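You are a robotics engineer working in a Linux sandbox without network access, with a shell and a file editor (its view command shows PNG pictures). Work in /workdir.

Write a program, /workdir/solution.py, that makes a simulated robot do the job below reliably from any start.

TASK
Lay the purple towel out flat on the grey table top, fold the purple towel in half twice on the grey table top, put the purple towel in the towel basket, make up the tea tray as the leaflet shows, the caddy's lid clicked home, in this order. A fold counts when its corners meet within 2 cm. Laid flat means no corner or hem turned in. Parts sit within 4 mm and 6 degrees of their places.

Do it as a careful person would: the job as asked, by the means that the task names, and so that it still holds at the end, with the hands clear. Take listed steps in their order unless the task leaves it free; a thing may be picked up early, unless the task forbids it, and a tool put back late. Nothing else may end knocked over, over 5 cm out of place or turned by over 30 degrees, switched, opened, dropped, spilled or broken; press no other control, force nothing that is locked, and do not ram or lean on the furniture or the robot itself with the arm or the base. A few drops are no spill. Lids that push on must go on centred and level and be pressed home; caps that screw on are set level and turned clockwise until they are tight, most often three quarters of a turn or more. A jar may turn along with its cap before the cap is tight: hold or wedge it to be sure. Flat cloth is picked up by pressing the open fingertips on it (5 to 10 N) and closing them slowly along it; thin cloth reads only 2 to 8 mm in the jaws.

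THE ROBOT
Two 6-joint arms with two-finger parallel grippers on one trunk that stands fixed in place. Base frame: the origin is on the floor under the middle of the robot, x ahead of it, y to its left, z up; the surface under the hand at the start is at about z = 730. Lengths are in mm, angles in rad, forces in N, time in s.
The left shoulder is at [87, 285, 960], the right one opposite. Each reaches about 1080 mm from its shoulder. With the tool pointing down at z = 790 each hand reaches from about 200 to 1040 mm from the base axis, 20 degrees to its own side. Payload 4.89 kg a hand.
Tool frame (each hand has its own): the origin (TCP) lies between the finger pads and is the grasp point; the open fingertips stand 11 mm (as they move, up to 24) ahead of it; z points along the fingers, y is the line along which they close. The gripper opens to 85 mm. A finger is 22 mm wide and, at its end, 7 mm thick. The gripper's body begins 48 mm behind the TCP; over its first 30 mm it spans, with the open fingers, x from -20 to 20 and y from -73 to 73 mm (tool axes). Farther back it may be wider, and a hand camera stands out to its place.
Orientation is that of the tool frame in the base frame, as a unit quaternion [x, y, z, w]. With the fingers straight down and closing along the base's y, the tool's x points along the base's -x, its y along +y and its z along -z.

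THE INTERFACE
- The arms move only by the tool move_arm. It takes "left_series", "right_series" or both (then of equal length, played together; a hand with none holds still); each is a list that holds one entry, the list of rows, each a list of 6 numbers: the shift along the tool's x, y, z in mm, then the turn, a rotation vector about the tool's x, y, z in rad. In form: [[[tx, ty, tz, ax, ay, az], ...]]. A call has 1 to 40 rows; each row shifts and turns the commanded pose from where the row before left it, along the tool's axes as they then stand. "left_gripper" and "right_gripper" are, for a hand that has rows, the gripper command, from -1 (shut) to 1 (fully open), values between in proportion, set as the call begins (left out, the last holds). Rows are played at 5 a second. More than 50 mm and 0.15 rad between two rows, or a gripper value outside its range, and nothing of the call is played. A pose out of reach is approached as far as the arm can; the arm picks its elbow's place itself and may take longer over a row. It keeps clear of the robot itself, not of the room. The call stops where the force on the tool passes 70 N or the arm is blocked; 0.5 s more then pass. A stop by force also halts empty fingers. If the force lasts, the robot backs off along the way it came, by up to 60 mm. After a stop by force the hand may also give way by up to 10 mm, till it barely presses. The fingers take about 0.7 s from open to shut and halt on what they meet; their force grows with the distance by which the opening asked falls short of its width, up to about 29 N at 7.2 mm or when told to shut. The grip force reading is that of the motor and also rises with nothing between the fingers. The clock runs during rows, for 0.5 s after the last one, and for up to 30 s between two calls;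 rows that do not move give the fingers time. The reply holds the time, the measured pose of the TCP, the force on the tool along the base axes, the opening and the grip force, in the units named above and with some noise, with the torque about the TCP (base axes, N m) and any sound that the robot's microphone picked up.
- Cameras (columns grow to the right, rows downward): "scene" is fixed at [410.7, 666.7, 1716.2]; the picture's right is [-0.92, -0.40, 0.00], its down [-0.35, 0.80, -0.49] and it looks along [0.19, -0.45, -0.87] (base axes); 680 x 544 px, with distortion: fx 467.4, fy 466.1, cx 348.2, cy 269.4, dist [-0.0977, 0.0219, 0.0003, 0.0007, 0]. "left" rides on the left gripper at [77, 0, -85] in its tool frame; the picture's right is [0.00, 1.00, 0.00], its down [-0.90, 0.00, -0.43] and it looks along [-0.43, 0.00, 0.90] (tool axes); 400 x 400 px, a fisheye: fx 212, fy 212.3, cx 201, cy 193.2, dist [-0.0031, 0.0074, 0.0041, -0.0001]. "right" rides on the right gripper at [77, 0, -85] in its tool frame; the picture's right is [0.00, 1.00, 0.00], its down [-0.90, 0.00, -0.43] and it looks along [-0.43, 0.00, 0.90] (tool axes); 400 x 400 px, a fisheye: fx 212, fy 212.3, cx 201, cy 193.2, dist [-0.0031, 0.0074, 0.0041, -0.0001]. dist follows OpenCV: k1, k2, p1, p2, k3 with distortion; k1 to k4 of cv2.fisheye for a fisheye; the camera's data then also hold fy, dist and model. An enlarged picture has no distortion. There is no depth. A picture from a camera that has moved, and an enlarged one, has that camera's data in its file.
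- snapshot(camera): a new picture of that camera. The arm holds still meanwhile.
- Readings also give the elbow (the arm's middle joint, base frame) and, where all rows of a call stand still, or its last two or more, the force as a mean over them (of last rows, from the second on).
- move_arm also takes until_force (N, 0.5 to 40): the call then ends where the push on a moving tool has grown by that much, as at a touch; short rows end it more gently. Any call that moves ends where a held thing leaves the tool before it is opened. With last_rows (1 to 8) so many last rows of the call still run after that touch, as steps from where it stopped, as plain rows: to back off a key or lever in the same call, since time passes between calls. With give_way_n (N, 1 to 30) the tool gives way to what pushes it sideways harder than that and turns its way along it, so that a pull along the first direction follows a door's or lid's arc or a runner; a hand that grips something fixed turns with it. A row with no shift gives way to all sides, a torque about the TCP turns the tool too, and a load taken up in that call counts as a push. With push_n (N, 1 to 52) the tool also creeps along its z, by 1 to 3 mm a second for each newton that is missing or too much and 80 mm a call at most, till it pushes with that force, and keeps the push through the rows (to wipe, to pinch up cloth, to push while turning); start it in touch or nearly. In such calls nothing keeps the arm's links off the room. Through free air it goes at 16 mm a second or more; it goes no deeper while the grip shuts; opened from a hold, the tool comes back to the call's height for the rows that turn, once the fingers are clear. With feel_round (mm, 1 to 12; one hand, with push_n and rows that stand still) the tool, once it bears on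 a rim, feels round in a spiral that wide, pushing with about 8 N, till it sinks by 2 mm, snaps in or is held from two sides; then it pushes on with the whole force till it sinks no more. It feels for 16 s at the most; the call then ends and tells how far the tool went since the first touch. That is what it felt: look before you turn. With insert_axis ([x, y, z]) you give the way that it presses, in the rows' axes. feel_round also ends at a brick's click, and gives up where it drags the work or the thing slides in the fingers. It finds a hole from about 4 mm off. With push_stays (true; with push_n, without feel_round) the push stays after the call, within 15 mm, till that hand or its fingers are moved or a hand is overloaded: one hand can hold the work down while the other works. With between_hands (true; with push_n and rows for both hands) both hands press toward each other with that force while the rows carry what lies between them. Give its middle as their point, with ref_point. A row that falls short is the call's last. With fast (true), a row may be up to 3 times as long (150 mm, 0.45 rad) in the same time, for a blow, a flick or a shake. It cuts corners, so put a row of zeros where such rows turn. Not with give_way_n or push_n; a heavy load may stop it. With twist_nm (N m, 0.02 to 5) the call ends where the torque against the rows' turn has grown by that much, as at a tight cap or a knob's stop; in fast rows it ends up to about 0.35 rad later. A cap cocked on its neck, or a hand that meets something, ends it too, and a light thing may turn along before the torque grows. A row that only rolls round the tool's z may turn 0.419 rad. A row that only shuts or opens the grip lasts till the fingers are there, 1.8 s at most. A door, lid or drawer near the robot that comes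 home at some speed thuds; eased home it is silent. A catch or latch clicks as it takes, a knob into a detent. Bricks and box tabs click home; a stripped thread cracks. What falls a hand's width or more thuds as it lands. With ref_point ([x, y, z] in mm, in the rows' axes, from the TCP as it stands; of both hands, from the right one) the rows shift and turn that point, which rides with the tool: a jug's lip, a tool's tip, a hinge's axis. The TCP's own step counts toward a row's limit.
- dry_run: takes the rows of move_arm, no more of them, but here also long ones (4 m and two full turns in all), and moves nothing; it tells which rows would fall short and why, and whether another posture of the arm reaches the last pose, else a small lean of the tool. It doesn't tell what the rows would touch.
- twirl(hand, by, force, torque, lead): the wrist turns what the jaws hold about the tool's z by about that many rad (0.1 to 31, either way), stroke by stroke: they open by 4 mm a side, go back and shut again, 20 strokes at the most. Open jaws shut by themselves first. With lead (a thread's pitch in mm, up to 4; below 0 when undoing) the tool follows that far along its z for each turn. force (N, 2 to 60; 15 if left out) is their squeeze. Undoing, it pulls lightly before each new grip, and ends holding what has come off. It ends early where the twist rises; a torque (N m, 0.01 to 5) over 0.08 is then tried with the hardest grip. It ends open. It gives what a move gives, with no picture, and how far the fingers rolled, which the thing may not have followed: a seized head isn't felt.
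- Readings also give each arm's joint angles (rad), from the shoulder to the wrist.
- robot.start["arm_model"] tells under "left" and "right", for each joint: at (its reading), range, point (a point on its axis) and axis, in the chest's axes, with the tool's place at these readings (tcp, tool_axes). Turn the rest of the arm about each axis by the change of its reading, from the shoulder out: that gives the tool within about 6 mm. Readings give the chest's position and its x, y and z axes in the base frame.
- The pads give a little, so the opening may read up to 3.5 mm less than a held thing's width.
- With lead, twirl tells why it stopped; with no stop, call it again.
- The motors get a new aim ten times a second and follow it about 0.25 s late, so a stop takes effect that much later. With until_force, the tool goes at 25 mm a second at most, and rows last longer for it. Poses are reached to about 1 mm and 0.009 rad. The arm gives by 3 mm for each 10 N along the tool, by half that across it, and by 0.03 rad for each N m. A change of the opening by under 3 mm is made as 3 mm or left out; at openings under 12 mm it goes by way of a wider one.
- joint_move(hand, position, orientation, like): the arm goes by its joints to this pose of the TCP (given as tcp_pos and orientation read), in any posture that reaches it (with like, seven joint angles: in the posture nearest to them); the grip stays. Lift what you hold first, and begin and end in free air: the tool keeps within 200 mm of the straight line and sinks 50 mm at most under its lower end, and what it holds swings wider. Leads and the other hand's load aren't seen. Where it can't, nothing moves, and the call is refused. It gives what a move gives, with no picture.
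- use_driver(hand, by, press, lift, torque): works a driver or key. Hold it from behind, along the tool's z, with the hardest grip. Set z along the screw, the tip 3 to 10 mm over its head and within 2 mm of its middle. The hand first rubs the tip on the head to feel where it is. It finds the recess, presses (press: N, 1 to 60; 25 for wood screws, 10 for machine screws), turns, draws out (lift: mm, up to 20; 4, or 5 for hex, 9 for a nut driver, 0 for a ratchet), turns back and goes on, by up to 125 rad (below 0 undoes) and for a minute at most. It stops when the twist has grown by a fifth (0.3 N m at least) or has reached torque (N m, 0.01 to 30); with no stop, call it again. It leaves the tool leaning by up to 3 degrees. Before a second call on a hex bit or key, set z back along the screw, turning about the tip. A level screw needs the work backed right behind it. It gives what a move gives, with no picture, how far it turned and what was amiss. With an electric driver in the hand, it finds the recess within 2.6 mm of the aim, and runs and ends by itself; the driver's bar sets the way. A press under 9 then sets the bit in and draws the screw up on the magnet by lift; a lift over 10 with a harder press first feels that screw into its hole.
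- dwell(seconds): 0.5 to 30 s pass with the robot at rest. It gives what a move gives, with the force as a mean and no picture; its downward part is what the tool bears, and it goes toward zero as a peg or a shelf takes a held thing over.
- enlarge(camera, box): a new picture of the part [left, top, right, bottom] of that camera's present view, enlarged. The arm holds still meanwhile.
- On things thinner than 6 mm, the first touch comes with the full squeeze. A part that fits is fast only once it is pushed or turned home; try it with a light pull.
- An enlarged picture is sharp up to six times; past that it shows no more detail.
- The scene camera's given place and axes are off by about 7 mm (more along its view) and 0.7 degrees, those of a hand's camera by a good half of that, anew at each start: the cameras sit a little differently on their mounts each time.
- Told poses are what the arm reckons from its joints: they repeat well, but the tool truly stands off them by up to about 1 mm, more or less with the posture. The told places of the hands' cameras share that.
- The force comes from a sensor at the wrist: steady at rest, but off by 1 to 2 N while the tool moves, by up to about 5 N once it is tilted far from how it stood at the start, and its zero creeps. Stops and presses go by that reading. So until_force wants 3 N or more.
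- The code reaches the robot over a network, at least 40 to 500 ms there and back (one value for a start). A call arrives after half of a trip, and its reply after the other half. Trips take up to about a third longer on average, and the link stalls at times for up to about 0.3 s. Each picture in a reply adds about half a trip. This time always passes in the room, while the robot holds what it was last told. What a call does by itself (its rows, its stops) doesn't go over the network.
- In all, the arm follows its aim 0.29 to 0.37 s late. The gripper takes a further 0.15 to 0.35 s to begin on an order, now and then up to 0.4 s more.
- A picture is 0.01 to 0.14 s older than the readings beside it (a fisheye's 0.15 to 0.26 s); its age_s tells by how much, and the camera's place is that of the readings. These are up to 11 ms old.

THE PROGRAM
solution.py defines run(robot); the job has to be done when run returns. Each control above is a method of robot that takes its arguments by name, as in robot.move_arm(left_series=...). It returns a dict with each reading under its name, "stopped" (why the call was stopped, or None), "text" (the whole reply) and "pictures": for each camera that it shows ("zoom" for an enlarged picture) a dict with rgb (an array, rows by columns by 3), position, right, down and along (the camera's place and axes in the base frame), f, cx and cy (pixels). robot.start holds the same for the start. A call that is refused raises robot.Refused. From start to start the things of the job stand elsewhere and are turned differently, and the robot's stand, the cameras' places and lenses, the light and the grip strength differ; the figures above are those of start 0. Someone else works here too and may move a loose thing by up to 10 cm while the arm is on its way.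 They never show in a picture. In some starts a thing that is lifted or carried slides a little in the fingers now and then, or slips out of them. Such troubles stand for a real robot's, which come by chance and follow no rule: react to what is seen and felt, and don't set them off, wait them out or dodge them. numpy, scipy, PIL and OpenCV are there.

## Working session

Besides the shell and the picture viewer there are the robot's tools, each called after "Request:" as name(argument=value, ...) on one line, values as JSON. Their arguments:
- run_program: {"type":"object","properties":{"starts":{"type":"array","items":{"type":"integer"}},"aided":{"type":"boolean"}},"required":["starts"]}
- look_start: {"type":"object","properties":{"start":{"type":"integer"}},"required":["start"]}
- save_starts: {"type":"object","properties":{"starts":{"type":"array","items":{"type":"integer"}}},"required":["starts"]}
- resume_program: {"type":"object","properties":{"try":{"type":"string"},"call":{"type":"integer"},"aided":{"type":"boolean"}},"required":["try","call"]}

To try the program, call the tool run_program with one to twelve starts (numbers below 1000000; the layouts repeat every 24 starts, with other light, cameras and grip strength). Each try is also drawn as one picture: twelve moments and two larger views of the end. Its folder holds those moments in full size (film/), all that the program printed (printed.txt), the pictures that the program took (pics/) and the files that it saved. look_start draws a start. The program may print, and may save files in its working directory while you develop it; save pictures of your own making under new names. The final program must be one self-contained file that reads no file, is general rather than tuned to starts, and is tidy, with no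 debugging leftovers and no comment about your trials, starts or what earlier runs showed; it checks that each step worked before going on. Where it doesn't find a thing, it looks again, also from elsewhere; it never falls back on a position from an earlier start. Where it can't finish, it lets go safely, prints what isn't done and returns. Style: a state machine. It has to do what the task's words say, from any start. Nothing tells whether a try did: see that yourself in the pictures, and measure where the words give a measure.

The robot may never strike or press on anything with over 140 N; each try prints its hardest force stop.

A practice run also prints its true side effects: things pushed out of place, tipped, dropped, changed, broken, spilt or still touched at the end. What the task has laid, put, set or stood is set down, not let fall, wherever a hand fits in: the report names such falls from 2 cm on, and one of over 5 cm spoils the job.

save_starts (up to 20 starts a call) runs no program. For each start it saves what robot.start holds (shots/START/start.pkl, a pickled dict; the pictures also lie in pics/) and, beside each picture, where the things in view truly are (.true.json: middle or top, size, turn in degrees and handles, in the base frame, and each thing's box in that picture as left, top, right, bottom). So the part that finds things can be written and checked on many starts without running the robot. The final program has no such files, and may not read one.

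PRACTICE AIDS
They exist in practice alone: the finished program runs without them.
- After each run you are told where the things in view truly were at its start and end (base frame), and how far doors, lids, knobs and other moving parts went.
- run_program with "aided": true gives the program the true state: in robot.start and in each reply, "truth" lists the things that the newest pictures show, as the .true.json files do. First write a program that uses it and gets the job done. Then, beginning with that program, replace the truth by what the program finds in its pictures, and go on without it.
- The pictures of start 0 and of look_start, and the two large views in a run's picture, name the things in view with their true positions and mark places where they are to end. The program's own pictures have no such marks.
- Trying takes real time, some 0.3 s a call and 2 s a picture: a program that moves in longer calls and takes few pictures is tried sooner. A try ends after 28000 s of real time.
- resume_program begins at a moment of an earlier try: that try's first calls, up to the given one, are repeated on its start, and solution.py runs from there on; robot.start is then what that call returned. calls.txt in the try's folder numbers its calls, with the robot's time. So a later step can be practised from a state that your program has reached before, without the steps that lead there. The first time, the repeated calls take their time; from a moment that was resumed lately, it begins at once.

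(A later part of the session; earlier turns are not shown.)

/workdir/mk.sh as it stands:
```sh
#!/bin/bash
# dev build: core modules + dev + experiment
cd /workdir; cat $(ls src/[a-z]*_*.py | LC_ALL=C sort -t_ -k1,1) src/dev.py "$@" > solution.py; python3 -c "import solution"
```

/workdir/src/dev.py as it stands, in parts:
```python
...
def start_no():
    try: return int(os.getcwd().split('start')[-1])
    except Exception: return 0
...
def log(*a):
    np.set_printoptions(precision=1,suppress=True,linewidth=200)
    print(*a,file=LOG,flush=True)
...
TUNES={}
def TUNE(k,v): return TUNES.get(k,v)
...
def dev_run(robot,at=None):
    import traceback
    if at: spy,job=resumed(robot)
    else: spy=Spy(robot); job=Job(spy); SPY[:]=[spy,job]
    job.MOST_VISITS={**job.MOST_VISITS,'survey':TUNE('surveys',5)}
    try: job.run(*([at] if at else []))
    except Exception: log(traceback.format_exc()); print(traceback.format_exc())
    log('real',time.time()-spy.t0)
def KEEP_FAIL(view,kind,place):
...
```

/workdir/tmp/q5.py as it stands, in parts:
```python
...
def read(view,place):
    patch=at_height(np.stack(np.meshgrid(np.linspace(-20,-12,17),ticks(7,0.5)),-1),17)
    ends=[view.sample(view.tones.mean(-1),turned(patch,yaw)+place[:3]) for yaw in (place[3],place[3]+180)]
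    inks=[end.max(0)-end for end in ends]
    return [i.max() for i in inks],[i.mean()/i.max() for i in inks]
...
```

```bash
cd /workdir; for d in runs/048_*; do echo $d $(stat -c '%y' $d/log.txt | cut -c12-19) $(grep "^real" $d/log.txt) $(grep "^===" $d/log.txt | awk '{printf "%s:%s ", $2,$6}' | sed 's/assemble:[0-9]* //g' | cut -c1-260); done; nproc; cat src/a3_things.py
```

```text
runs/048_start78 15:36:09 real 3178.9727013111115 survey:0 make_room:278 spread:764 recover:943 survey:1164 make_room:1248 spread:1354 spread:1774 return_tray:2071 recover:2835 survey:2861 return_tray:2934 recover:2983 survey:3001 return_tray:3089 inspect:3163
runs/048_start81 15:43:11 real 3113.9626700878143 survey:0 make_room:348 spread:687 fold_first:939 fold_second:1058 turn_pad:1404 stow:1466 return_tray:1647 recover:1903 survey:1935 return_tray:2011 recover:2474 survey:2474 return_tray:2558 recover:2559 survey:2559 return_tray:2775 recover:2816 survey:2821 re
runs/048_start82 15:28:06 real 2697.132214784622 survey:0 make_room:272 spread:690 recover:885 survey:1006 make_room:1127 spread:1163 spread:1429 return_tray:1696 inspect:2667
runs/048_start83 15:43:58 real 3223.0372171401978 survey:0 make_room:354 make_room:609 spread:699 spread:939 fold_first:1165 fold_second:1508 turn_pad:1706 stow:1755 return_tray:1905 recover:2710 survey:2711 return_tray:2765 recover:2867 survey:2867 return_tray:2937 recover:2952 survey:2952 return_tray:3028 r
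runs/048_start84 15:40:55 real 3452.5820133686066 survey:0 make_room:270 make_room:538 spread:715 fold_first:1110 fold_second:1231 turn_pad:1505 stow:1666 return_tray:1943 recover:2079 survey:2101 return_tray:2172 recover:2658 survey:2664 return_tray:2729 recover:2766 survey:2769 return_tray:2835 recover:2934
runs/048_start85 15:37:23 real 2668.5314123630524 survey:0 make_room:320 spread:703 spread:986 spread:1349 recover:1434 survey:1527 make_room:1615 return_tray:1651 return_tray:1677 recover:2086 survey:2091 return_tray:2159 recover:2399 survey:2403 return_tray:2484 inspect:2566 inspect:2570 inspect:2638
runs/048_start86 15:30:58 real 2871.5166800022125 survey:0 make_room:287 spread:810 fold_first:1150 fold_second:1266 turn_pad:1548 stow:1702 return_tray:1968 recover:1983 survey:1991 return_tray:2107 return_tray:2151 inspect:2796 inspect:2800 inspect:2842
runs/048_start87 15:38:55 real 2748.074804544449 survey:0 make_room:310 recover:498 survey:503 make_room:603 recover:657 survey:662 make_room:764 recover:1045 survey:1050 make_room:1180 spread:1312 fold_first:1500 fold_second:1596 turn_pad:1725 stow:1770 return_tray:1879 recover:2437 survey:2453 return_tray:
runs/048_start89 15:53:22 real 3638.4078557491302 survey:0 make_room:326 spread:660 fold_first:932 fold_second:1098 turn_pad:1390 stow:1465 return_tray:1658 inspect:3619
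runs/048_start90 15:45:16 real 3140.1169278621674 survey:0 make_room:291 spread:609 spread:840 recover:959 survey:993 make_room:1121 fold_first:1161 fold_second:1280 turn_pad:1451 stow:1513 return_tray:1653 recover:2158 survey:2185 return_tray:2245 recover:2409 survey:2425 return_tray:2495 recover:2782 survey
runs/048_start91 15:45:22 real 3735.5639514923096 survey:0 make_room:287 recover:670 survey:677 make_room:783 spread:1029 fold_first:1398 spread:1846 spread:2107 return_tray:2284 recover:2865 survey:2870 return_tray:3091 recover:3164 survey:3164 return_tray:3343 recover:3343 survey:3343 return_tray:3533 recov
runs/048_start92 15:33:53 real 3043.3839745521545 survey:0 make_room:293 spread:699 fold_first:1071 fold_second:1227 turn_pad:1493 stow:1612 return_tray:1934
2
# -------------------------------------------------------------------- things
# Each thing is described in its own frame: the origin is the middle of its foot.

TRAY_HALF = np.array([120.0, 90.0])
TRAY_FLOOR = 8.0
BASKET_HALF = np.array([105.0, 105.0])
TEAPOT_SEAT, CADDY_SEAT, SWEET_SEAT = (-45, 22), (66, 42), (-62, -60)
CUP_SEATS = ((15, -50), (80, -35))
TOWEL_SIDE = 316.0
LEAFLET_WIDTH = 420.0
HANDLE_SIDES = np.array([line((9 * side, -56, 44), (11.5 * side, -77, 53), 10) for side in (-1, 1)])
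BRACKETS = joined(rectangle((45.3, 14.9), 2, spacing=4), rectangle((41, 10.9), 2, spacing=4) * [[[1]], [[-1]]])
BASKET_RIM = joined(rectangle(BASKET_HALF, 28, corner=20), rectangle(BASKET_HALF - 4, 28, corner=20))

SHAPES = {
    "teapot": Shape(joined(circle(27.8, 60), circle(31, 60, count=24)),
                    [("clay", ring(31, 39, 52), 0.55), ("dark", ring(0, 22, 60), 0.5)]),
    "strainer": Shape(joined(circle(23.6, 38), circle(31.2, 38)),
                      [("dark", ring(12, 22, 38), 0.15), ("steel", ring(0, 30, 38), 0.85),
                       ("no dark", ring(25.5, 29.5, 38), 0.6), ("no green", ring(0, 22, 38), 0.7)]),
    "teapot lid": Shape(circle(29, 8),
                        [("clay", ring(0, 25, 10), 0.8), ("no clay", ring(34, 40, 8), 0.7)]),
    "caddy": Shape(joined(circle(22.2, 64.5), circle(24.8, 64.5, count=24)),
                   [("dark", ring(0, 18, 64), 0.8), ("no warm", ring(0, 18, 64), 0.6),
                    ("warm", circle(27.5, 50, count=24)[0], 0.12)]),
    "inner lid": Shape(joined(circle(25, 8), circle(6.3, 17.5, count=24)),
                       [("yellow", ring(0, 4, 16, 8), 0.6), ("steel", ring(12, 22, 8), 0.7)]),
    "outer lid": Shape(circle(28.7, 31),
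                       [("warm", ring(0, 25, 31), 0.6), ("copper", ring(0, 26, 31), 0.2),
                        ("no clay", ring(0, 25, 31), 0.6), ("no warm", ring(40, 46, 20), 0.5)]),
    "cup": Shape(joined(circle(24.8, 56), circle(27.5, 56, count=24)),
                 [("green", ring(17, 26, 56), 0.6), ("no warm", circle(27.5, 50, count=24)[0], 0.92)]),
    "sweet": Shape(rectangle((40, 10), 17, spacing=4),
                   [("yellow", line((-36, 0, 17), (-28, 0, 17), 3), 0.6),
                    ("yellow", line((28, 0, 17), (36, 0, 17), 3), 0.6),
                    ("no yellow", line((-16, 0, 17), (16, 0, 17)), 0.7),
                    ("no yellow", rectangle((54, 25), 10, spacing=20)[0], 0.7)],
                   period=180, turn_step=8),
    "tray": Shape(joined(rectangle(TRAY_HALF, 20, spacing=12),
                         dark_ring(29.2, 33.6, 10, TEAPOT_SEAT), dark_ring(29.8, 34.2, 10, CADDY_SEAT),
                         *[dark_ring(19.2, 23.5, 10, seat) for seat in CUP_SEATS]),
                  [("red", rectangle(TRAY_HALF - 8, 14, spacing=120, corner=25)[0], 0.55),
                   ("red", rectangle(TRAY_HALF - 6, 16, spacing=30)[0], 0.55),
                   ("no red", rectangle(TRAY_HALF + 12, 16, spacing=30)[0], 0.85)],
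                  signed=True, least_score=0.2, spacing=8, period=360, turn_step=4),
    "basket": Shape(BASKET_RIM,
                    [("warm", rectangle(BASKET_HALF - 12, 20, spacing=120, corner=15)[0], 0.85),
                     ("yellow", ring(0, 90, 4), 0.5),
                     ("no warm", rectangle(BASKET_HALF + 14, 20, spacing=30)[0], 0.7)],
                    least_score=0.15, spacing=8, period=90, turn_step=4.5),
    "full basket": Shape(BASKET_RIM,
                         [("purple", ring(0, 60, 20, 8), 0.3),
                          ("warm", rectangle(BASKET_HALF - 6, 24, spacing=30)[0], 0.4),
                          ("no warm", rectangle(BASKET_HALF + 14, 20, spacing=30)[0], 0.7)],
                         least_score=0.12, spacing=8, period=90, turn_step=4.5),
    "large ring": Shape(dark_ring(29.5, 33.9, 2, (0, 0)), [], signed=True),
    "small ring": Shape(dark_ring(19.2, 23.5, 2, (0, 0)), [], signed=True),
    "brackets": Shape(BRACKETS[:, np.abs(BRACKETS[0, :, 0]) > 22], [], signed=True, least_score=0.15),
}


@dataclass
class Build:
    """A part's bulk as upright discs (x, y, radius, height), and how the fingers hold it."""

    discs: list
    tip_z: float
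    width: float

    def fills(self, opening):
        return abs(opening - self.width) < min(5.0, 0.6 * self.width)


BUILDS = {
    "teapot": Build([(0, 0, 45, 52), (0, 0, 32, 60), (-54, 0, 11, 62),
                     (0, -54, 11, 54), (0, -66, 12, 60), (0, -77, 13, 66)], 46, 5.7),
    "strainer": Build([(0, 0, 32, 38)], 34, 62),
    "teapot lid": Build([(0, 0, 29, 14), (0, 0, 9, 29)], 19, 15.6),
    "caddy": Build([(0, 0, 29, 64)], 30, 58),
    "inner lid": Build([(0, 0, 25, 8), (0, 0, 7, 18)], 9, 12.9),
    "outer lid": Build([(0, 0, 29, 31)], 15, 56.7),
    "cup": Build([(0, 0, 28, 56)], 36, 55),
    "sweet": Build([(x, 0, 12.5, 17) for x in (-30, -15, 0, 15, 30)], 9, 20),
}


@dataclass
class Step:
    """A step of the leaflet: what goes where on the tray, how high, and into what.

    A part that touches higher above its place than the slack stands on the socket's rim.
    """

    kind: str
    seat: tuple
    z: float
    socket: str
    socket_z: float = TRAY_FLOOR
    slack: float = 2.8


LEAFLET = [
    Step("teapot", TEAPOT_SEAT, TRAY_FLOOR, "large ring"),
    Step("strainer", TEAPOT_SEAT, 32, "teapot", slack=7),
    Step("teapot lid", TEAPOT_SEAT, 63, "strainer", 32),
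    Step("caddy", CADDY_SEAT, TRAY_FLOOR, "large ring"),
    Step("inner lid", CADDY_SEAT, 66, "caddy"),
    Step("outer lid", CADDY_SEAT, 58, "inner lid", 66, slack=7),
    Step("cup", CUP_SEATS[0], TRAY_FLOOR, "small ring"),
    Step("cup", CUP_SEATS[1], TRAY_FLOOR, "small ring"),
    Step("sweet", SWEET_SEAT, TRAY_FLOOR, "brackets"),
]


def teapot_yaw(view, place):
    """The turn at which the handle's two sides lie on edges with clay between them, or None."""
    yaws = np.arange(0, 360, 0.5)
    sides = np.array([turned(HANDLE_SIDES, yaw) for yaw in yaws]) + place[:3]
    normals = at_height(heading(yaws), 0.0)[:, None, None]
    edges = np.sqrt(view.edge_strength(sides, normals, 1.2).mean(-1).prod(-1))
    scores = edges * view.share("clay", sides.mean(1))
    return yaws[scores.argmax()] if scores.max() > 0.35 else None


def sweet_yaw(view, place):
    """The turn at which the label's first and densest character lies toward -x."""
    patch = at_height(np.stack(np.meshgrid(np.linspace(-20, -12, 17), ticks(7, 0.5)), -1), 17)
    inks = []
    for yaw in (place[3], place[3] + 180):
        light = view.sample(view.tones.mean(-1), turned(patch, yaw) + place[:3])
        ink = light.max(0) - light
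        inks.append(ink.mean() / np.sqrt(ink.max() + 1e-6))
    return place[3] + 180 * int(np.argmax(inks))


def spot(view, kind, centre, radius, count=1):
    """Where things of a kind stand round a point: a list of (place, score)."""
    found = []
    for place, score in view.find(SHAPES[kind], centre, radius, count):
        yaw = {"teapot": teapot_yaw, "sweet": sweet_yaw}.get(kind, lambda *_: place[3])(view, place)
        if yaw is not None:
            found.append((np.array([*place[:3], wrap(yaw)]), score))
    return found


def confirm(view, kind, place, span=8.0, turn_span=0.0):
    """The exact place of a thing that is expected close to a place, or None."""
    shape = SHAPES[kind]
    place, score = view.fit(shape, place, span, turn_span, 4.0 * (kind != "brackets"))[:2]
    for colour, points, least in shape.patches[:1]:
        if view.share(colour, local_point(place, points)) < 0.7 * least:
            return None
    return place if score > shape.least_score else None


def towel_outline(view, centre, z, tray):
    """The outline of the largest purple patch and whether all of it is in view."""
    axis = ticks(330, 1.5)
    points = at_height(np.stack(np.meshgrid(axis, axis), -1) + centre[:2], z)
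    purple = (view.sample(view.mask("purple"), points) > 0.5) & (box_gap(points, tray, tray[3], TRAY_HALF) > 0)
    purple = cv2.morphologyEx(purple.astype(np.uint8), cv2.MORPH_CLOSE, np.ones((5, 5), np.uint8))
    contours, _ = cv2.findContours(purple, cv2.RETR_EXTERNAL, cv2.CHAIN_APPROX_NONE)
    contour = max(contours, key=cv2.contourArea, default=None)
    if contour is None or cv2.contourArea(contour) * 1.5 ** 2 < 60 ** 2:
        return None, False
    outline = points[contour[:, 0, 1], contour[:, 0, 0]]
    return outline[:, :2], bool(view.shows(outline, 4).all())


def area(outline):
    return cv2.contourArea(outline.astype(np.float32))


def depth_inside(outline, points):
    """How far points lie inside an outline; negative outside."""
    contour = outline.astype(np.float32)
    return np.array([cv2.pointPolygonTest(contour, (float(x), float(y)), True) for x, y in points])
```

```bash
cd /workdir; python3 - <<'E'
import re
s=open('src/dev.py').read()
s=s.replace("    job.MOST_VISITS={**job.MOST_VISITS,'survey':TUNE('surveys',5)}\n","    job.MOST_VISITS={**job.MOST_VISITS,'survey':TUNE('surveys',5)}\n    if TUNE('only','')=='tray': job.stowed=True\n    if TUNE('only','')=='towel': job.return_tray=lambda: None\n")
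open('src/dev.py','w').write(s)
E
cat > exp/b2.py <<'E'
def run(robot):
    TUNES.update(surveys=5,only='tray',tip=start_no() not in (98,104)); log(TUNES)
    dev_run(robot)
E
./mk.sh exp/b2.py
```

```text
(no output)
```

Request:
run_program(starts=[97,98,100,103,104,112,117,119], aided=true)

```text
start 97: the program ran to its end; ended at 811 s after 386 calls; force stops 0; side effects: none; picture: runs/050_start97/film.png
truly, at the start (base frame, mm): purple towel middle [680.0, -80.0, 749.0], its own corners [[588.0, -34.0, 733.0], [633.0, -139.0, 733.0], [658.0, -202.0, 738.0], [801.0, 30.0, 738.0]], 34% lying open; grey table top top [858.0, -80.0, 730.0], turned -90.0 degrees; chaki basket top [764.0, -460.0, 734.0], turned -91.0 degrees; lacquer tea tray middle [635.0, 355.0, 740.0], turned -172.0 degrees; clay teapot middle [926.0, 285.0, 762.0], turned 130.0 degrees; tea strainer middle [738.0, 75.0, 749.0], turned -173.0 degrees; clay teapot lid middle [863.0, 0.0, 744.0], turned 35.0 degrees; copper caddy middle [607.0, -211.0, 762.0], turned 167.0 degrees; inner caddy lid middle [725.0, -278.0, 739.0], turned -132.0 degrees; celadon cup middle [649.0, 92.0, 758.0], turned -55.0 degrees; celadon cup middle [551.0, -82.0, 758.0], turned 67.0 degrees; wrapped sweet middle [816.0, -175.0, 738.0], turned -12.0 degrees; outer caddy lid middle [561.0, -444.0, 745.0], turned -115.0 degrees; towel basket middle [764.0, -460.0, 744.0], turned -91.0 degrees
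truly, at the end (base frame, mm): purple towel middle [680.0, -80.0, 749.0], its own corners [[588.0, -34.0, 733.0], [633.0, -139.0, 733.0], [658.0, -202.0, 738.0], [801.0, 30.0, 738.0]], 34% lying open; grey table top top [858.0, -80.0, 730.0], turned -90.0 degrees; chaki basket top [764.0, -460.0, 734.0], turned -91.0 degrees; lacquer tea tray middle [636.0, 353.0, 740.0], turned -172.0 degrees; clay teapot middle [691.0, 360.0, 770.0], turned -174.0 degrees; tea strainer middle [682.0, 337.0, 781.0], turned -126.0 degrees; clay teapot lid middle [682.0, 337.0, 807.0], turned 55.0 degrees; copper caddy middle [576.0, 304.0, 770.0], turned 177.0 degrees; inner caddy lid middle [576.0, 303.0, 805.0], turned -78.0 degrees; celadon cup middle [649.0, 92.0, 758.0], turned -55.0 degrees; celadon cup middle [551.0, -82.0, 758.0], turned 67.0 degrees; wrapped sweet middle [816.0, -175.0, 738.0], turned -12.0 degrees; outer caddy lid middle [561.0, -290.0, 745.0], turned -103.0 degrees
Planning anew: the caddy does not go into its place.
Trouble in 'assemble': the place for the outer lid is not where it was.
Trouble in 'assemble': the place for the outer lid is not where it was.
Trouble in 'assemble': the place for the outer lid is not where it was.
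Trouble while recovering: stopped in row 40 (right hand): the held thing left the tool; the commanded pose is now the measured one.
Trouble in 'assemble': the place for the outer lid is not where it was.
Trouble in 'assemble': the place for the outer lid is not where it was.
Giving up: too many tries at 'survey'.
Not done: outer lid, cup, cup, sweet.

start 98: the program ran to its end; ended at 2478 s after 1457 calls; force stops 0; side effects: none; picture: runs/050_start98/film.png
truly, at the start (base frame, mm): purple towel middle [653.0, -30.0, 751.0], its own corners [[558.0, 7.0, 736.0], [610.0, -97.0, 733.0], [636.0, -155.0, 738.0], [763.0, 86.0, 739.0]], 31% lying open; grey table top top [808.0, -80.0, 730.0], turned -90.0 degrees; chaki basket top [713.0, -440.0, 734.0], turned -77.0 degrees; lacquer tea tray middle [568.0, 216.0, 740.0], turned -77.0 degrees; clay teapot middle [835.0, 325.0, 762.0], turned 38.0 degrees; tea strainer middle [742.0, 176.0, 749.0], turned -90.0 degrees; clay teapot lid middle [878.0, 175.0, 744.0], turned -175.0 degrees; copper caddy middle [514.0, -300.0, 762.0], turned 29.0 degrees; inner caddy lid middle [501.0, -606.0, 739.0], turned 164.0 degrees; celadon cup middle [830.0, -12.0, 758.0], turned -121.0 degrees; celadon cup middle [548.0, -204.0, 758.0], turned 43.0 degrees; wrapped sweet middle [886.0, -197.0, 738.0], turned 127.0 degrees; outer caddy lid middle [471.0, -508.0, 745.0], turned -155.0 degrees; towel basket middle [713.0, -440.0, 744.0], turned -77.0 degrees
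truly, at the end (base frame, mm): purple towel middle [653.0, -30.0, 751.0], its own corners [[558.0, 7.0, 736.0], [610.0, -97.0, 733.0], [636.0, -155.0, 738.0], [763.0, 86.0, 739.0]], 31% lying open; grey table top top [808.0, -80.0, 730.0], turned -90.0 degrees; chaki basket top [713.0, -440.0, 734.0], turned -77.0 degrees; lacquer tea tray middle [568.0, 216.0, 740.0], turned -77.0 degrees; clay teapot middle [557.0, 271.0, 770.0], turned -77.0 degrees; tea strainer middle [580.0, 266.0, 781.0], turned -69.0 degrees; clay teapot lid middle [580.0, 265.0, 807.0], turned -166.0 degrees; copper caddy middle [624.0, 161.0, 770.0], turned 69.0 degrees; inner caddy lid middle [625.0, 162.0, 805.0], turned -117.0 degrees; celadon cup middle [522.0, 190.0, 766.0], turned -81.0 degrees; celadon cup middle [551.0, 130.0, 766.0], turned -27.0 degrees; wrapped sweet middle [886.0, -197.0, 738.0], turned 127.0 degrees; outer caddy lid middle [624.0, 161.0, 804.0], turned -88.0 degrees; towel basket middle [713.0, -440.0, 744.0], turned -77.0 degrees
Planning anew: the strainer sits too far off its place.
Planning anew: the strainer sits too far off its place.
Planning anew: the strainer sits too far off its place.
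Planning anew: the strainer sits too far off its place.
Planning anew: the cup sits too far off its place.
Planning anew: the cup sits too far off its place.
Planning anew: the cup sits too far off its place.
Planning anew: the cup sits too far off its place.
Planning anew: the cup sits too far off its place.
Planning anew: the cup sits too far off its place.
Planning anew: the cup sits too far off its place.
Planning anew: the cup sits too far off its place.
Planning anew: the cup sits too far off its place.
Planning anew: the cup sits too far off its place.
Planning anew: the cup sits too far off its place.
Planning anew: the cup sits too far off its place.
Planning anew: the cup sits too far off its place.
Planning anew: the cup sits too far off its place.
Planning anew: the cup sits too far off its place.
Planning anew: the cup sits too far off its place.
Planning anew: the cup sits too far off its place.
Planning anew: the cup sits too far off its place.
Planning anew: the cup sits too far off its place.
Planning anew: the cup sits too far off its place.
Planning anew: the cup sits too far off its place.
Planning anew: the cup sits too far off its place.
Planning anew: the cup sits too far off its place.
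Planning anew: the cup sits too far off its place.
Planning anew: the cup sits too far off its place.
Planning anew: the cup sits too far off its place.
Planning anew: the cup sits too far off its place.
Planning anew: the cup sits too far off its place.
Planning anew: the cup sits too far off its place.
Planning anew: the cup sits too far off its place.
Planning anew: the cup sits too far off its place.
Planning anew: the cup sits too far off its place.
Planning anew: the cup sits too far off its place.
Planning anew: the cup sits too far off its place.
Giving up: too many tries at 'assemble'.
Not done: cup, sweet.

start 100: the program ran to its end; ended at 2375 s after 1479 calls; force stops 0; side effects: none; picture: runs/050_start100/film.png
truly, at the start (base frame, mm): purple towel middle [727.0, 30.0, 750.0], its own corners [[628.0, 75.0, 738.0], [678.0, -32.0, 733.0], [704.0, -94.0, 738.0], [837.0, 146.0, 739.0]], 31% lying open; grey table top top [908.0, 20.0, 730.0], turned -90.0 degrees; chaki basket top [882.0, -326.0, 734.0], turned -91.0 degrees; lacquer tea tray middle [665.0, 364.0, 740.0], turned -99.0 degrees; clay teapot middle [925.0, 502.0, 762.0], turned 129.0 degrees; tea strainer middle [861.0, 266.0, 749.0], turned -153.0 degrees; clay teapot lid middle [979.0, 253.0, 744.0], turned -86.0 degrees; copper caddy middle [621.0, -169.0, 762.0], turned -172.0 degrees; inner caddy lid middle [704.0, -169.0, 739.0], turned 53.0 degrees; celadon cup middle [958.0, 116.0, 758.0], turned 9.0 degrees; celadon cup middle [748.0, 158.0, 758.0], turned 132.0 degrees; wrapped sweet middle [931.0, -117.0, 738.0], turned -109.0 degrees; outer caddy lid middle [656.0, -343.0, 745.0], turned 53.0 degrees; towel basket middle [882.0, -326.0, 744.0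], turned -91.0 degrees
truly, at the end (base frame, mm): purple towel middle [727.0, 30.0, 750.0], its own corners [[628.0, 75.0, 738.0], [678.0, -32.0, 733.0], [704.0, -94.0, 738.0], [837.0, 146.0, 739.0]], 31% lying open; grey table top top [908.0, 20.0, 730.0], turned -90.0 degrees; chaki basket top [882.0, -326.0, 734.0], turned -91.0 degrees; lacquer tea tray middle [667.0, 365.0, 740.0], turned -100.0 degrees; clay teapot middle [677.0, 421.0, 770.0], turned -100.0 degrees; tea strainer middle [697.0, 409.0, 781.0], turned -130.0 degrees; clay teapot lid middle [697.0, 410.0, 807.0], turned 158.0 degrees; copper caddy middle [621.0, -169.0, 762.0], turned -172.0 degrees; inner caddy lid middle [704.0, -169.0, 739.0], turned 53.0 degrees; celadon cup middle [958.0, 116.0, 758.0], turned 9.0 degrees; celadon cup middle [748.0, 158.0, 758.0], turned 132.0 degrees; wrapped sweet middle [931.0, -117.0, 738.0], turned -109.0 degrees; outer caddy lid middle [656.0, -343.0, 745.0], turned 53.0 degrees
f its place.
Planning anew: the teapot lid sits too far off its place.
Planning anew: the teapot lid sits too far off its place.
Planning anew: the teapot lid sits too far off its place.
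Planning anew: the teapot lid sits too far off its place.
Planning anew: the teapot lid sits too far off its place.
Planning anew: the teapot lid sits too far off its place.
Planning anew: the teapot lid sits too far off its place.
Planning anew: the teapot lid sits too far off its place.
Planning anew: the teapot lid sits too far off its place.
Planning anew: the teapot lid sits too far off its place.
Planning anew: the teapot lid sits too far off its place.
Planning anew: the teapot lid sits too far off its place.
Planning anew: the teapot lid sits too far off its place.
Planning anew: the teapot lid sits too far off its place.
Planning anew: the teapot lid sits too far off its place.
Planning anew: the teapot lid sits too far off its place.
Planning anew: the teapot lid sits too far off its place.
Planning anew: the teapot lid sits too far off its place.
Planning anew: the teapot lid sits too far off its place.
Planning anew: the teapot lid sits too far off its place.
Planning anew: the teapot lid sits too far off its place.
Planning anew: the teapot lid sits too far off its place.
Planning anew: the teapot lid sits too far off its place.
Planning anew: the teapot lid sits too far off its place.
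Planning anew: the teapot lid sits too far off its place.
Planning anew: the teapot lid sits too far off its place.
Planning anew: the teapot lid sits too far off its place.
Planning anew: the teapot lid sits too far off its place.
Planning anew: the teapot lid sits too far off its place.
Planning anew: the teapot lid sits too far off its place.
Planning anew: the teapot lid sits too far off its place.
Planning anew: the teapot lid sits too far off its place.
Planning anew: the teapot lid sits too far off its place.
Planning anew: the teapot lid sits too far off its place.
Planning anew: the teapot lid sits too far off its place.
Planning anew: the teapot lid sits too far off its place.
Planning anew: the teapot lid sits too far off its place.
Planning anew: the teapot lid sits too far off its place.
Planning anew: the teapot lid sits too far off its place.
Planning anew: the teapot lid sits too far off its place.
Planning anew: the teapot lid sits too far off its place.
Giving up: too many tries at 'assemble'.
Not done: teapot lid, caddy, inner lid, outer lid, cup, cup, sweet.

start 103: the program ran to its end; ended at 2401 s after 1381 calls; force stops 0; side effects: none; picture: runs/050_start103/film.png
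truly, at the start (base frame, mm): purple towel middle [725.0, -16.0, 751.0], its own corners [[630.0, 29.0, 735.0], [676.0, -78.0, 733.0], [692.0, -132.0, 733.0], [847.0, 85.0, 738.0]], 35% lying open; grey table top top [908.0, -80.0, 730.0], turned -90.0 degrees; chaki basket top [898.0, -437.0, 734.0], turned -94.0 degrees; lacquer tea tray middle [657.0, 296.0, 740.0], turned -93.0 degrees; clay teapot middle [991.0, 361.0, 762.0], turned -144.0 degrees; tea strainer middle [844.0, 234.0, 749.0], turned -160.0 degrees; clay teapot lid middle [922.0, -6.0, 744.0], turned 21.0 degrees; copper caddy middle [690.0, -417.0, 762.0], turned -128.0 degrees; inner caddy lid middle [719.0, -273.0, 739.0], turned 11.0 degrees; celadon cup middle [960.0, -103.0, 758.0], turned 55.0 degrees; celadon cup middle [804.0, 102.0, 758.0], turned 168.0 degrees; wrapped sweet middle [846.0, -214.0, 738.0], turned 0.0 degrees; outer caddy lid middle [683.0, -626.0, 745.0], turned -118.0 degrees; towel basket middle [898.0, -437.0, 744.0], turned -94.0 degrees
truly, at the end (base frame, mm): purple towel middle [725.0, -16.0, 751.0], its own corners [[630.0, 29.0, 735.0], [676.0, -78.0, 733.0], [692.0, -132.0, 733.0], [847.0, 85.0, 738.0]], 35% lying open; grey table top top [908.0, -80.0, 730.0], turned -90.0 degrees; chaki basket top [898.0, -437.0, 734.0], turned -94.0 degrees; lacquer tea tray middle [657.0, 296.0, 740.0], turned -93.0 degrees; clay teapot middle [660.0, 352.0, 770.0], turned -92.0 degrees; tea strainer middle [681.0, 339.0, 781.0], turned -130.0 degrees; clay teapot lid middle [681.0, 339.0, 807.0], turned 40.0 degrees; copper caddy middle [696.0, 227.0, 770.0], turned -78.0 degrees; inner caddy lid middle [696.0, 227.0, 805.0], turned 49.0 degrees; celadon cup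 middle [619.0, 217.0, 766.0], turned 171.0 degrees; celadon cup middle [607.0, 283.0, 766.0], turned 150.0 degrees; wrapped sweet middle [846.0, -214.0, 738.0], turned 0.0 degrees; outer caddy lid middle [696.0, 227.0, 804.0], turned -48.0 degrees
Planning anew: the cup sits too far off its place.
Planning anew: the cup sits too far off its place.
Planning anew: the cup sits too far off its place.
Planning anew: the cup sits too far off its place.
Planning anew: the cup sits too far off its place.
Planning anew: the cup sits too far off its place.
Planning anew: the cup sits too far off its place.
Planning anew: the cup sits too far off its place.
Planning anew: the cup sits too far off its place.
Planning anew: the cup sits too far off its place.
Planning anew: the cup sits too far off its place.
Planning anew: the cup sits too far off its place.
Planning anew: the cup sits too far off its place.
Planning anew: the cup sits too far off its place.
Planning anew: the cup sits too far off its place.
Planning anew: the cup sits too far off its place.
Planning anew: the cup sits too far off its place.
Planning anew: the cup sits too far off its place.
Planning anew: the cup sits too far off its place.
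Planning anew: the cup sits too far off its place.
Planning anew: the cup sits too far off its place.
Planning anew: the cup sits too far off its place.
Planning anew: the cup sits too far off its place.
Planning anew: the cup sits too far off its place.
Planning anew: the cup sits too far off its place.
Planning anew: the cup sits too far off its place.
Planning anew: the cup sits too far off its place.
Planning anew: the cup sits too far off its place.
Planning anew: the cup sits too far off its place.
Planning anew: the cup sits too far off its place.
Planning anew: the cup sits too far off its place.
Planning anew: the cup sits too far off its place.
Planning anew: the cup sits too far off its place.
Giving up: too many tries at 'assemble'.
Not done: cup, sweet.

start 104: the program ran to its end; ended at 1140 s after 522 calls; force stops 0; side effects: none; picture: runs/050_start104/film.png
truly, at the start (base frame, mm): purple towel middle [730.0, 20.0, 749.0], its own corners [[638.0, 66.0, 733.0], [683.0, -39.0, 733.0], [708.0, -102.0, 738.0], [851.0, 130.0, 738.0]], 34% lying open; grey table top top [908.0, 20.0, 730.0], turned -90.0 degrees; chaki basket top [809.0, -381.0, 734.0], turned 79.0 degrees; lacquer tea tray middle [712.0, 387.0, 740.0], turned -96.0 degrees; clay teapot middle [914.0, 480.0, 762.0], turned 64.0 degrees; tea strainer middle [637.0, 202.0, 749.0], turned -16.0 degrees; clay teapot lid middle [950.0, 179.0, 744.0], turned 106.0 degrees; copper caddy middle [647.0, -151.0, 762.0], turned 98.0 degrees; inner caddy lid middle [584.0, -251.0, 739.0], turned 47.0 degrees; celadon cup middle [846.0, -150.0, 758.0], turned -77.0 degrees; celadon cup middle [850.0, 197.0, 758.0], turned 43.0 degrees; wrapped sweet middle [973.0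, -100.0, 738.0], turned -76.0 degrees; outer caddy lid middle [635.0, -414.0, 745.0], turned 83.0 degrees; towel basket middle [809.0, -381.0, 744.0], turned 79.0 degrees
truly, at the end (base frame, mm): purple towel middle [731.0, 20.0, 749.0], its own corners [[637.0, 66.0, 733.0], [683.0, -39.0, 733.0], [708.0, -102.0, 737.0], [851.0, 130.0, 738.0]], 34% lying open; grey table top top [908.0, 20.0, 730.0], turned -90.0 degrees; chaki basket top [809.0, -381.0, 734.0], turned 79.0 degrees; lacquer tea tray middle [715.0, 435.0, 740.0], turned -87.0 degrees; clay teapot middle [711.0, 490.0, 770.0], turned -86.0 degrees; tea strainer middle [732.0, 481.0, 781.0], turned 19.0 degrees; clay teapot lid middle [731.0, 481.0, 807.0], turned 122.0 degrees; copper caddy middle [807.0, 253.0, 759.0], turned 3.0 degrees; inner caddy lid middle [584.0, -251.0, 739.0], turned 47.0 degrees; celadon cup middle [846.0, -150.0, 758.0], turned -77.0 degrees; celadon cup middle [850.0, 197.0, 758.0], turned 43.0 degrees; wrapped sweet middle [973.0, -100.0, 738.0], turned -76.0 degrees; outer caddy lid middle [635.0, -414.0, 745.0], turned 83.0 degrees
Planning anew: the teapot sits too far off its place.
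Planning anew: the strainer sits too far off its place.
Planning anew: the caddy does not go into its place.
Planning anew: the caddy does not go into its place.
Planning anew: the caddy does not go into its place.
Trouble in 'assemble': stopped in row 8 (left hand): the held thing left the tool; the commanded pose is now the measured one.
Trouble in 'assemble': the caddy has slipped out.
Trouble in 'assemble': the caddy was not found.
Trouble in 'assemble': the caddy was not found.
Trouble in 'assemble': the caddy was not found.
Giving up: too many tries at 'survey'.
Not done: caddy, inner lid, outer lid, cup, cup, sweet.

start 112: the program ran to its end; ended at 198 s after 95 calls; force stops 0; side effects: chaki lid is still touched; picture: runs/050_start112/film.png
truly, at the start (base frame, mm): purple towel middle [730.0, 70.0, 749.0], its own corners [[638.0, 116.0, 733.0], [683.0, 11.0, 733.0], [708.0, -52.0, 738.0], [851.0, 180.0, 738.0]], 34% lying open; grey table top top [908.0, 70.0, 730.0], turned -90.0 degrees; chaki basket top [832.0, -266.0, 734.0], turned 176.0 degrees; lacquer tea tray middle [694.0, 457.0, 740.0], turned -103.0 degrees; clay teapot middle [991.0, 541.0, 762.0], turned 178.0 degrees; tea strainer middle [912.0, 262.0, 749.0], turned -177.0 degrees; clay teapot lid middle [1065.0, 277.0, 744.0], turned -20.0 degrees; copper caddy middle [659.0, -288.0, 762.0], turned -125.0 degrees; inner caddy lid middle [588.0, 97.0, 739.0], turned -56.0 degrees; celadon cup middle [906.0, 115.0, 758.0], turned -178.0 degrees; celadon cup middle [813.0, 251.0, 758.0], turned 174.0 degrees; wrapped sweet middle [954.0, 16.0, 738.0], turned -71.0 degrees; outer caddy lid middle [657.0, -427.0, 745.0], turned 70.0 degrees; towel basket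 middle [832.0, -266.0, 744.0], turned 176.0 degrees
truly, at the end (base frame, mm): purple towel middle [730.0, 70.0, 749.0], its own corners [[638.0, 116.0, 733.0], [683.0, 11.0, 733.0], [708.0, -52.0, 738.0], [851.0, 180.0, 738.0]], 34% lying open; grey table top top [908.0, 70.0, 730.0], turned -90.0 degrees; chaki basket top [832.0, -266.0, 734.0], turned 176.0 degrees; lacquer tea tray middle [695.0, 455.0, 740.0], turned -103.0 degrees; clay teapot middle [708.0, 509.0, 770.0], turned -103.0 degrees; tea strainer middle [727.0, 495.0, 781.0], turned -157.0 degrees; clay teapot lid middle [1067.0, 278.0, 765.0], turned -19.0 degrees; copper caddy middle [659.0, -288.0, 762.0], turned -125.0 degrees; inner caddy lid middle [588.0, 97.0, 739.0], turned -56.0 degrees; celadon cup middle [906.0, 115.0, 758.0], turned -178.0 degrees; celadon cup middle [813.0, 251.0, 758.0], turned 174.0 degrees; wrapped sweet middle [954.0, 16.0, 738.0], turned -71.0 degrees; outer caddy lid middle [657.0, -427.0, 745.0], turned 70.0 degrees; leaflet middle [1115.0, 1.0, 863.0], turned -89.0 degrees; towel basket middle [832.0, -266.0, 744.0], turned 176.0 degrees
Traceback (most recent call last):
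  File "solution.py", line 2112, in dev_run
    try: job.run(*([at] if at else []))
         ~~~~~~~^^^^^^^^^^^^^^^^^^^^^^^
  File "solution.py", line 1817, in run
    state = getattr(self, state)()
  File "solution.py", line 1935, in assemble
    self.mover.park(move)
    ~~~~~~~~~~~~~~~^^^^^^
  File "solution.py", line 1346, in park
    self.carry(move)
    ~~~~~~~~~~^^^^^^
  File "solution.py", line 1284, in carry
    way = self.way(move, peek)
  File "solution.py", line 1270, in way
    return min(ways, key=lambda way: way[0])[1]
           ~~~^^^^^^^^^^^^^^^^^^^^^^^^^^^^^^
ValueError: min() iterable argument is empty

start 117: the program ran to its end; ended at 1217 s after 562 calls; force stops 0; side effects: none; picture: runs/050_start117/film.png
truly, at the start (base frame, mm): purple towel middle [676.0, 28.0, 748.0], its own corners [[593.0, 69.0, 733.0], [619.0, -22.0, 733.0], [629.0, -77.0, 735.0], [806.0, 113.0, 737.0]], 35% lying open; grey table top top [858.0, 20.0, 730.0], turned -90.0 degrees; chaki basket top [829.0, -357.0, 734.0], turned 19.0 degrees; lacquer tea tray middle [683.0, 387.0, 740.0], turned 84.0 degrees; clay teapot middle [873.0, 443.0, 762.0], turned 14.0 degrees; tea strainer middle [930.0, 99.0, 749.0], turned 135.0 degrees; clay teapot lid middle [830.0, 187.0, 744.0], turned -67.0 degrees; copper caddy middle [546.0, 11.0, 762.0], turned 92.0 degrees; inner caddy lid middle [575.0, -184.0, 739.0], turned -60.0 degrees; celadon cup middle [921.0, -136.0, 758.0], turned -60.0 degrees; celadon cup middle [607.0, 136.0, 758.0], turned 16.0 degrees; wrapped sweet middle [702.0, -166.0, 738.0], turned -95.0 degrees; outer caddy lid middle [635.0, -451.0, 745.0], turned 146.0 degrees; towel basket middle [829.0, -357.0, 744.0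], turned 19.0 degrees
truly, at the end (base frame, mm): purple towel middle [676.0, 28.0, 748.0], its own corners [[593.0, 69.0, 733.0], [619.0, -22.0, 733.0], [629.0, -77.0, 735.0], [806.0, 113.0, 737.0]], 35% lying open; grey table top top [858.0, 20.0, 730.0], turned -90.0 degrees; chaki basket top [829.0, -357.0, 734.0], turned 19.0 degrees; lacquer tea tray middle [656.0, 311.0, 740.0], turned 146.0 degrees; clay teapot middle [702.0, 281.0, 770.0], turned 145.0 degrees; tea strainer middle [681.0, 269.0, 781.0], turned -124.0 degrees; clay teapot lid middle [681.0, 268.0, 807.0], turned -6.0 degrees; copper caddy middle [577.0, 314.0, 770.0], turned 179.0 degrees; inner caddy lid middle [577.0, 314.0, 805.0], turned 57.0 degrees; celadon cup middle [609.0, 385.0, 766.0], turned -10.0 degrees; celadon cup middle [671.0, 361.0, 766.0], turned 167.0 degrees; wrapped sweet middle [740.0, 327.0, 746.0], turned 148.0 degrees; outer caddy lid middle [577.0, 314.0, 804.0], turned -66.0 degrees
Planning anew: the teapot does not go into its place.
Planning anew: the sweet sits too far off its place.
Trouble in 'assemble': the sweet is not properly between the fingers.
Planning anew: the sweet is turned otherwise than was thought.
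Trouble in 'assemble': the sweet is not properly between the fingers.
Planning anew: the sweet is turned otherwise than was thought.
Trouble in 'assemble': the sweet is not properly between the fingers.
Trouble in 'assemble': the sweet is not properly between the fingers.
Trouble in 'assemble': the sweet is not properly between the fingers.
Giving up: too many tries at 'survey'.
Not done: sweet.

start 119: the program ran to its end; ended at 2558 s after 1442 calls; force stops 0; side effects: none; picture: runs/050_start119/film.png
truly, at the start (base frame, mm): purple towel middle [730.0, 120.0, 749.0], its own corners [[638.0, 166.0, 733.0], [683.0, 61.0, 733.0], [708.0, -2.0, 738.0], [851.0, 230.0, 738.0]], 34% lying open; grey table top top [908.0, 120.0, 730.0], turned -90.0 degrees; chaki basket top [855.0, -184.0, 734.0], turned 98.0 degrees; lacquer tea tray middle [663.0, 445.0, 740.0], turned -90.0 degrees; clay teapot middle [936.0, 548.0, 762.0], turned 32.0 degrees; tea strainer middle [706.0, 258.0, 749.0], turned 107.0 degrees; clay teapot lid middle [901.0, 372.0, 744.0], turned -30.0 degrees; copper caddy middle [599.0, -279.0, 762.0], turned 121.0 degrees; inner caddy lid middle [660.0, -73.0, 739.0], turned 6.0 degrees; celadon cup middle [979.0, 119.0, 758.0], turned 75.0 degrees; celadon cup middle [896.0, 17.0, 758.0], turned 102.0 degrees; wrapped sweet middle [890.0, 174.0, 738.0], turned 95.0 degrees; outer caddy lid middle [642.0, -162.0, 745.0], turned -13.0 degrees; towel basket middle [855.0, -184.0, 744.0], turned 98.0 degrees
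truly, at the end (base frame, mm): purple towel middle [730.0, 120.0, 749.0], its own corners [[638.0, 166.0, 733.0], [683.0, 61.0, 733.0], [708.0, -2.0, 738.0], [851.0, 230.0, 738.0]], 34% lying open; grey table top top [908.0, 120.0, 730.0], turned -90.0 degrees; chaki basket top [855.0, -184.0, 734.0], turned 98.0 degrees; lacquer tea tray middle [653.0, 426.0, 740.0], turned -90.0 degrees; clay teapot middle [653.0, 480.0, 770.0], turned -88.0 degrees; tea strainer middle [676.0, 470.0, 781.0], turned 107.0 degrees; clay teapot lid middle [676.0, 470.0, 807.0], turned -10.0 degrees; copper caddy middle [696.0, 360.0, 770.0], turned 170.0 degrees; inner caddy lid middle [696.0, 359.0, 805.0], turned 45.0 degrees; celadon cup middle [602.0, 411.0, 766.0], turned 125.0 degrees; celadon cup middle [616.0, 351.0, 766.0], turned -16.0 degrees; wrapped sweet middle [890.0, 174.0, 738.0], turned 95.0 degrees; outer caddy lid middle [696.0, 360.0, 804.0], turned 24.0 degrees
Trouble in 'assemble': the inner lid is not properly between the fingers.
Planning anew: the cup sits too far off its place.
Planning anew: the cup sits too far off its place.
Planning anew: the cup sits too far off its place.
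Planning anew: the cup sits too far off its place.
Planning anew: the cup sits too far off its place.
Planning anew: the cup sits too far off its place.
Planning anew: the cup sits too far off its place.
Planning anew: the cup sits too far off its place.
Planning anew: the cup sits too far off its place.
Planning anew: the cup sits too far off its place.
Planning anew: the cup sits too far off its place.
Planning anew: the cup sits too far off its place.
Planning anew: the cup sits too far off its place.
Planning anew: the cup sits too far off its place.
Planning anew: the cup sits too far off its place.
Planning anew: the cup sits too far off its place.
Planning anew: the cup sits too far off its place.
Planning anew: the cup sits too far off its place.
Planning anew: the cup sits too far off its place.
Planning anew: the cup sits too far off its place.
Planning anew: the cup sits too far off its place.
Trouble in 'assemble': stopped in row 6 (left hand): the held thing left the tool; the commanded pose is now the measured one.
Planning anew: the cup sits too far off its place.
Planning anew: the cup sits too far off its place.
Planning anew: the cup sits too far off its place.
Planning anew: the cup sits too far off its place.
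Planning anew: the cup sits too far off its place.
Planning anew: the cup sits too far off its place.
Planning anew: the cup sits too far off its place.
Planning anew: the cup sits too far off its place.
Trouble in 'assemble': stopped in row 2 (left hand): the held thing left the tool; the commanded pose is now the measured one.
Planning anew: the cup sits too far off its place.
Planning anew: the cup sits too far off its place.
Trouble in 'assemble': stopped in row 6 (left hand): the held thing left the tool; the commanded pose is now the measured one.
Trouble in 'assemble': the cup was not found.
Giving up: too many tries at 'survey'.
Not done: cup, sweet.
```

```bash
cd /workdir; for s in 98 103; do echo "--- $s"; grep -v "^   #" runs/050_start$s/log.txt | grep -E "PART|check|TROUBLE|seated|tipped|pecked|socket|real " | grep -v "^===" | head -52 | cut -c1-150; done
```

```text
--- 98
  * socket large ring [ 0.7 -0.2]
  * seated teapot 1.02
PART teapot true off [-0.1  1.3] z 738.0 yaw 0.0 tilt 0.0 tray err [0.6 1.6]
  * check teapot [1.2 1.7] 0.44
  * socket teapot [1.7 2. ]
  * seated strainer 3.0
PART strainer true off [0.7 1.2] z 762.0 yaw -23.0 tilt 0.0 tray err [1.  1.4]
  * check strainer [2.5 2. ] 0.0
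  * socket teapot [2.2 2.1]
  * seated strainer 2.2
PART strainer true off [0.7 1.2] z 762.0 yaw -18.0 tilt 0.0 tray err [0.8 1.2]
  * check strainer [2.1 2.7] 0.0
  * socket teapot [1.7 1.9]
  * seated strainer 0.2
PART strainer true off [0.7 1.2] z 762.0 yaw -11.0 tilt 0.0 tray err [0.5 1.4]
  * check strainer [2.  2.7] 0.0
  * socket teapot [1.7 2. ]
  * seated strainer 1.0
PART strainer true off [1.7 0.2] z 762.0 yaw -3.0 tilt 0.0 tray err [0.8 1.4]
  * check strainer [3.3 1.6] 0.0
  * socket teapot [2.3 2.1]
  * seated strainer 3.0
PART strainer true off [0.7 1.2] z 762.0 yaw 8.0 tilt 0.0 tray err [0.6 1.4]
  * check strainer [2.  2.5] 0.0
  * socket strainer [2.  1.8]
  * seated teapot lid -0.2
PART teapot lid true off [0.7 0.2] z 793.0 yaw -89.0 tilt 0.0 tray err [0.6 1.5]
  * check teapot lid [1.6 2. ] 0.0
  * socket large ring [0.1 1. ]
  * seated caddy 0.4
PART caddy true off [-0.8 -0.1] z 738.0 yaw 147.0 tilt 0.0 tray err [0.4 0.5]
  * check caddy [0.  0.1] 0.0
  * socket caddy [0.2 0.4]
  * seated inner lid -0.1
PART inner lid true off [ 0.2 -0.1] z 796.0 yaw -39.0 tilt 0.0 tray err [0.2 1. ]
  * check inner lid [1.5 1. ] 0.0
  * socket inner lid [1.7 1.6]
  * seated outer lid 1.8
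PART outer lid true off [ 0.2 -0.1] z 788.0 yaw -11.0 tilt 0.0 tray err [0.2 1. ]
  * check outer lid [1.9 1.7] 0.0
  * socket small ring [-0.6 -1.3]
  * seated cup 5.2
  * pecked 0 1.2 6.5
  * pecked 180 1.2 6.3
  * pecked 90 1.2 5.9
  * pecked 270 1.2 6.1
  * pecked 45 2 0.4
PART cup true off [-0.7 -0.1] z 738.0 yaw -4.0 tilt 0.0 tray err [0.6 0.9]
  * check cup [0.2 0.8] 0.0
  * socket small ring [0.4 1.2]
  * seated cup 0.0
PART cup true off [-0.9 -0.2] z 738.0 yaw 140.0 tilt 0.0 tray err [2.1 2.8]
--- 103
  * socket large ring [0.4 0.4]
  * tipped 0.5 [ 0.1  0.3 -1.9]
  * seated teapot 0.34
PART teapot true off [-0.2  1.5] z 738.0 yaw 1.0 tilt 0.0 tray err [0.2 1.3]
  * check teapot [0.3 1.6] 0.2
  * socket teapot [0. 2.]
  * seated strainer 1.4
PART strainer true off [-0.3  0.2] z 762.0 yaw -37.0 tilt 0.0 tray err [1.3 1. ]
  * check strainer [2.2 0.9] 0.0
  * socket strainer [2.4 0.5]
  * seated teapot lid -0.1
PART teapot lid true off [-0.3 -0.8] z 793.0 yaw 133.0 tilt 0.0 tray err [-0.1 -0.1]
  * check teapot lid [-0.3 -0.9] 0.0
  * socket large ring [0.4 0.2]
  * seated caddy 0.2
PART caddy true off [-0.5  1.1] z 738.0 yaw 15.0 tilt 0.0 tray err [-0.3  0.6]
  * check caddy [0.1 1.9] 0.0
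  * socket caddy [0.3 1.5]
  * seated inner lid 0.1
PART inner lid true off [0.5 0.1] z 796.0 yaw 141.0 tilt 0.0 tray err [-0.1  0.8]
  * check inner lid [0.3 1.3] 0.0
  * socket inner lid [1.  1.1]
  * seated outer lid 1.3
PART outer lid true off [ 0.5 -0.9] z 788.0 yaw 45.0 tilt 0.0 tray err [-0.7  0.8]
  * check outer lid [1.1 0.6] 0.0
  * socket small ring [ 0.3 -0.5]
  * seated cup 0.3
PART cup true off [ 0.7 -0.6] z 738.0 yaw -118.0 tilt 0.0 tray err [-0.1  1.7]
  * check cup [0.7 1.3] 0.0
  * socket small ring [0.9 1.3]
  * seated cup 4.2
  * pecked 0 1.2 5.4
  * pecked 180 1.2 0.2
PART cup true off [1.1 0.1] z 738.0 yaw 130.0 tilt 0.0 tray err [1.2 3.4]
  * check cup [2.3 3. ] 0.0
  * socket small ring [2.  2.8]
  * seated cup 4.0
  * pecked 0 1.2 5.1
  * pecked 180 1.2 0.1
PART cup true off [0.1 0.1] z 738.0 yaw 123.0 tilt 0.0 tray err [1.2 2.2]
  * check cup [1.9 2.6] 0.0
  * socket small ring [2.4 1.8]
  * seated cup 0.1
PART cup true off [0.1 0.1] z 738.0 yaw 116.0 tilt 0.0 tray err [1.5 2.4]
  * check cup [2.2 2.4] 0.0
  * socket small ring [3.  1.9]
  * seated cup -0.2
PART cup true off [ 0.1 -0.9] z 738.0 yaw 110.0 tilt 0.0 tray err [1.1 2.8]
  * check cup [1.8 2.5] 0.0
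  * socket small ring [2.2 2.4]
  * seated cup 4.2
  * pecked 0 1.2 5.0
```

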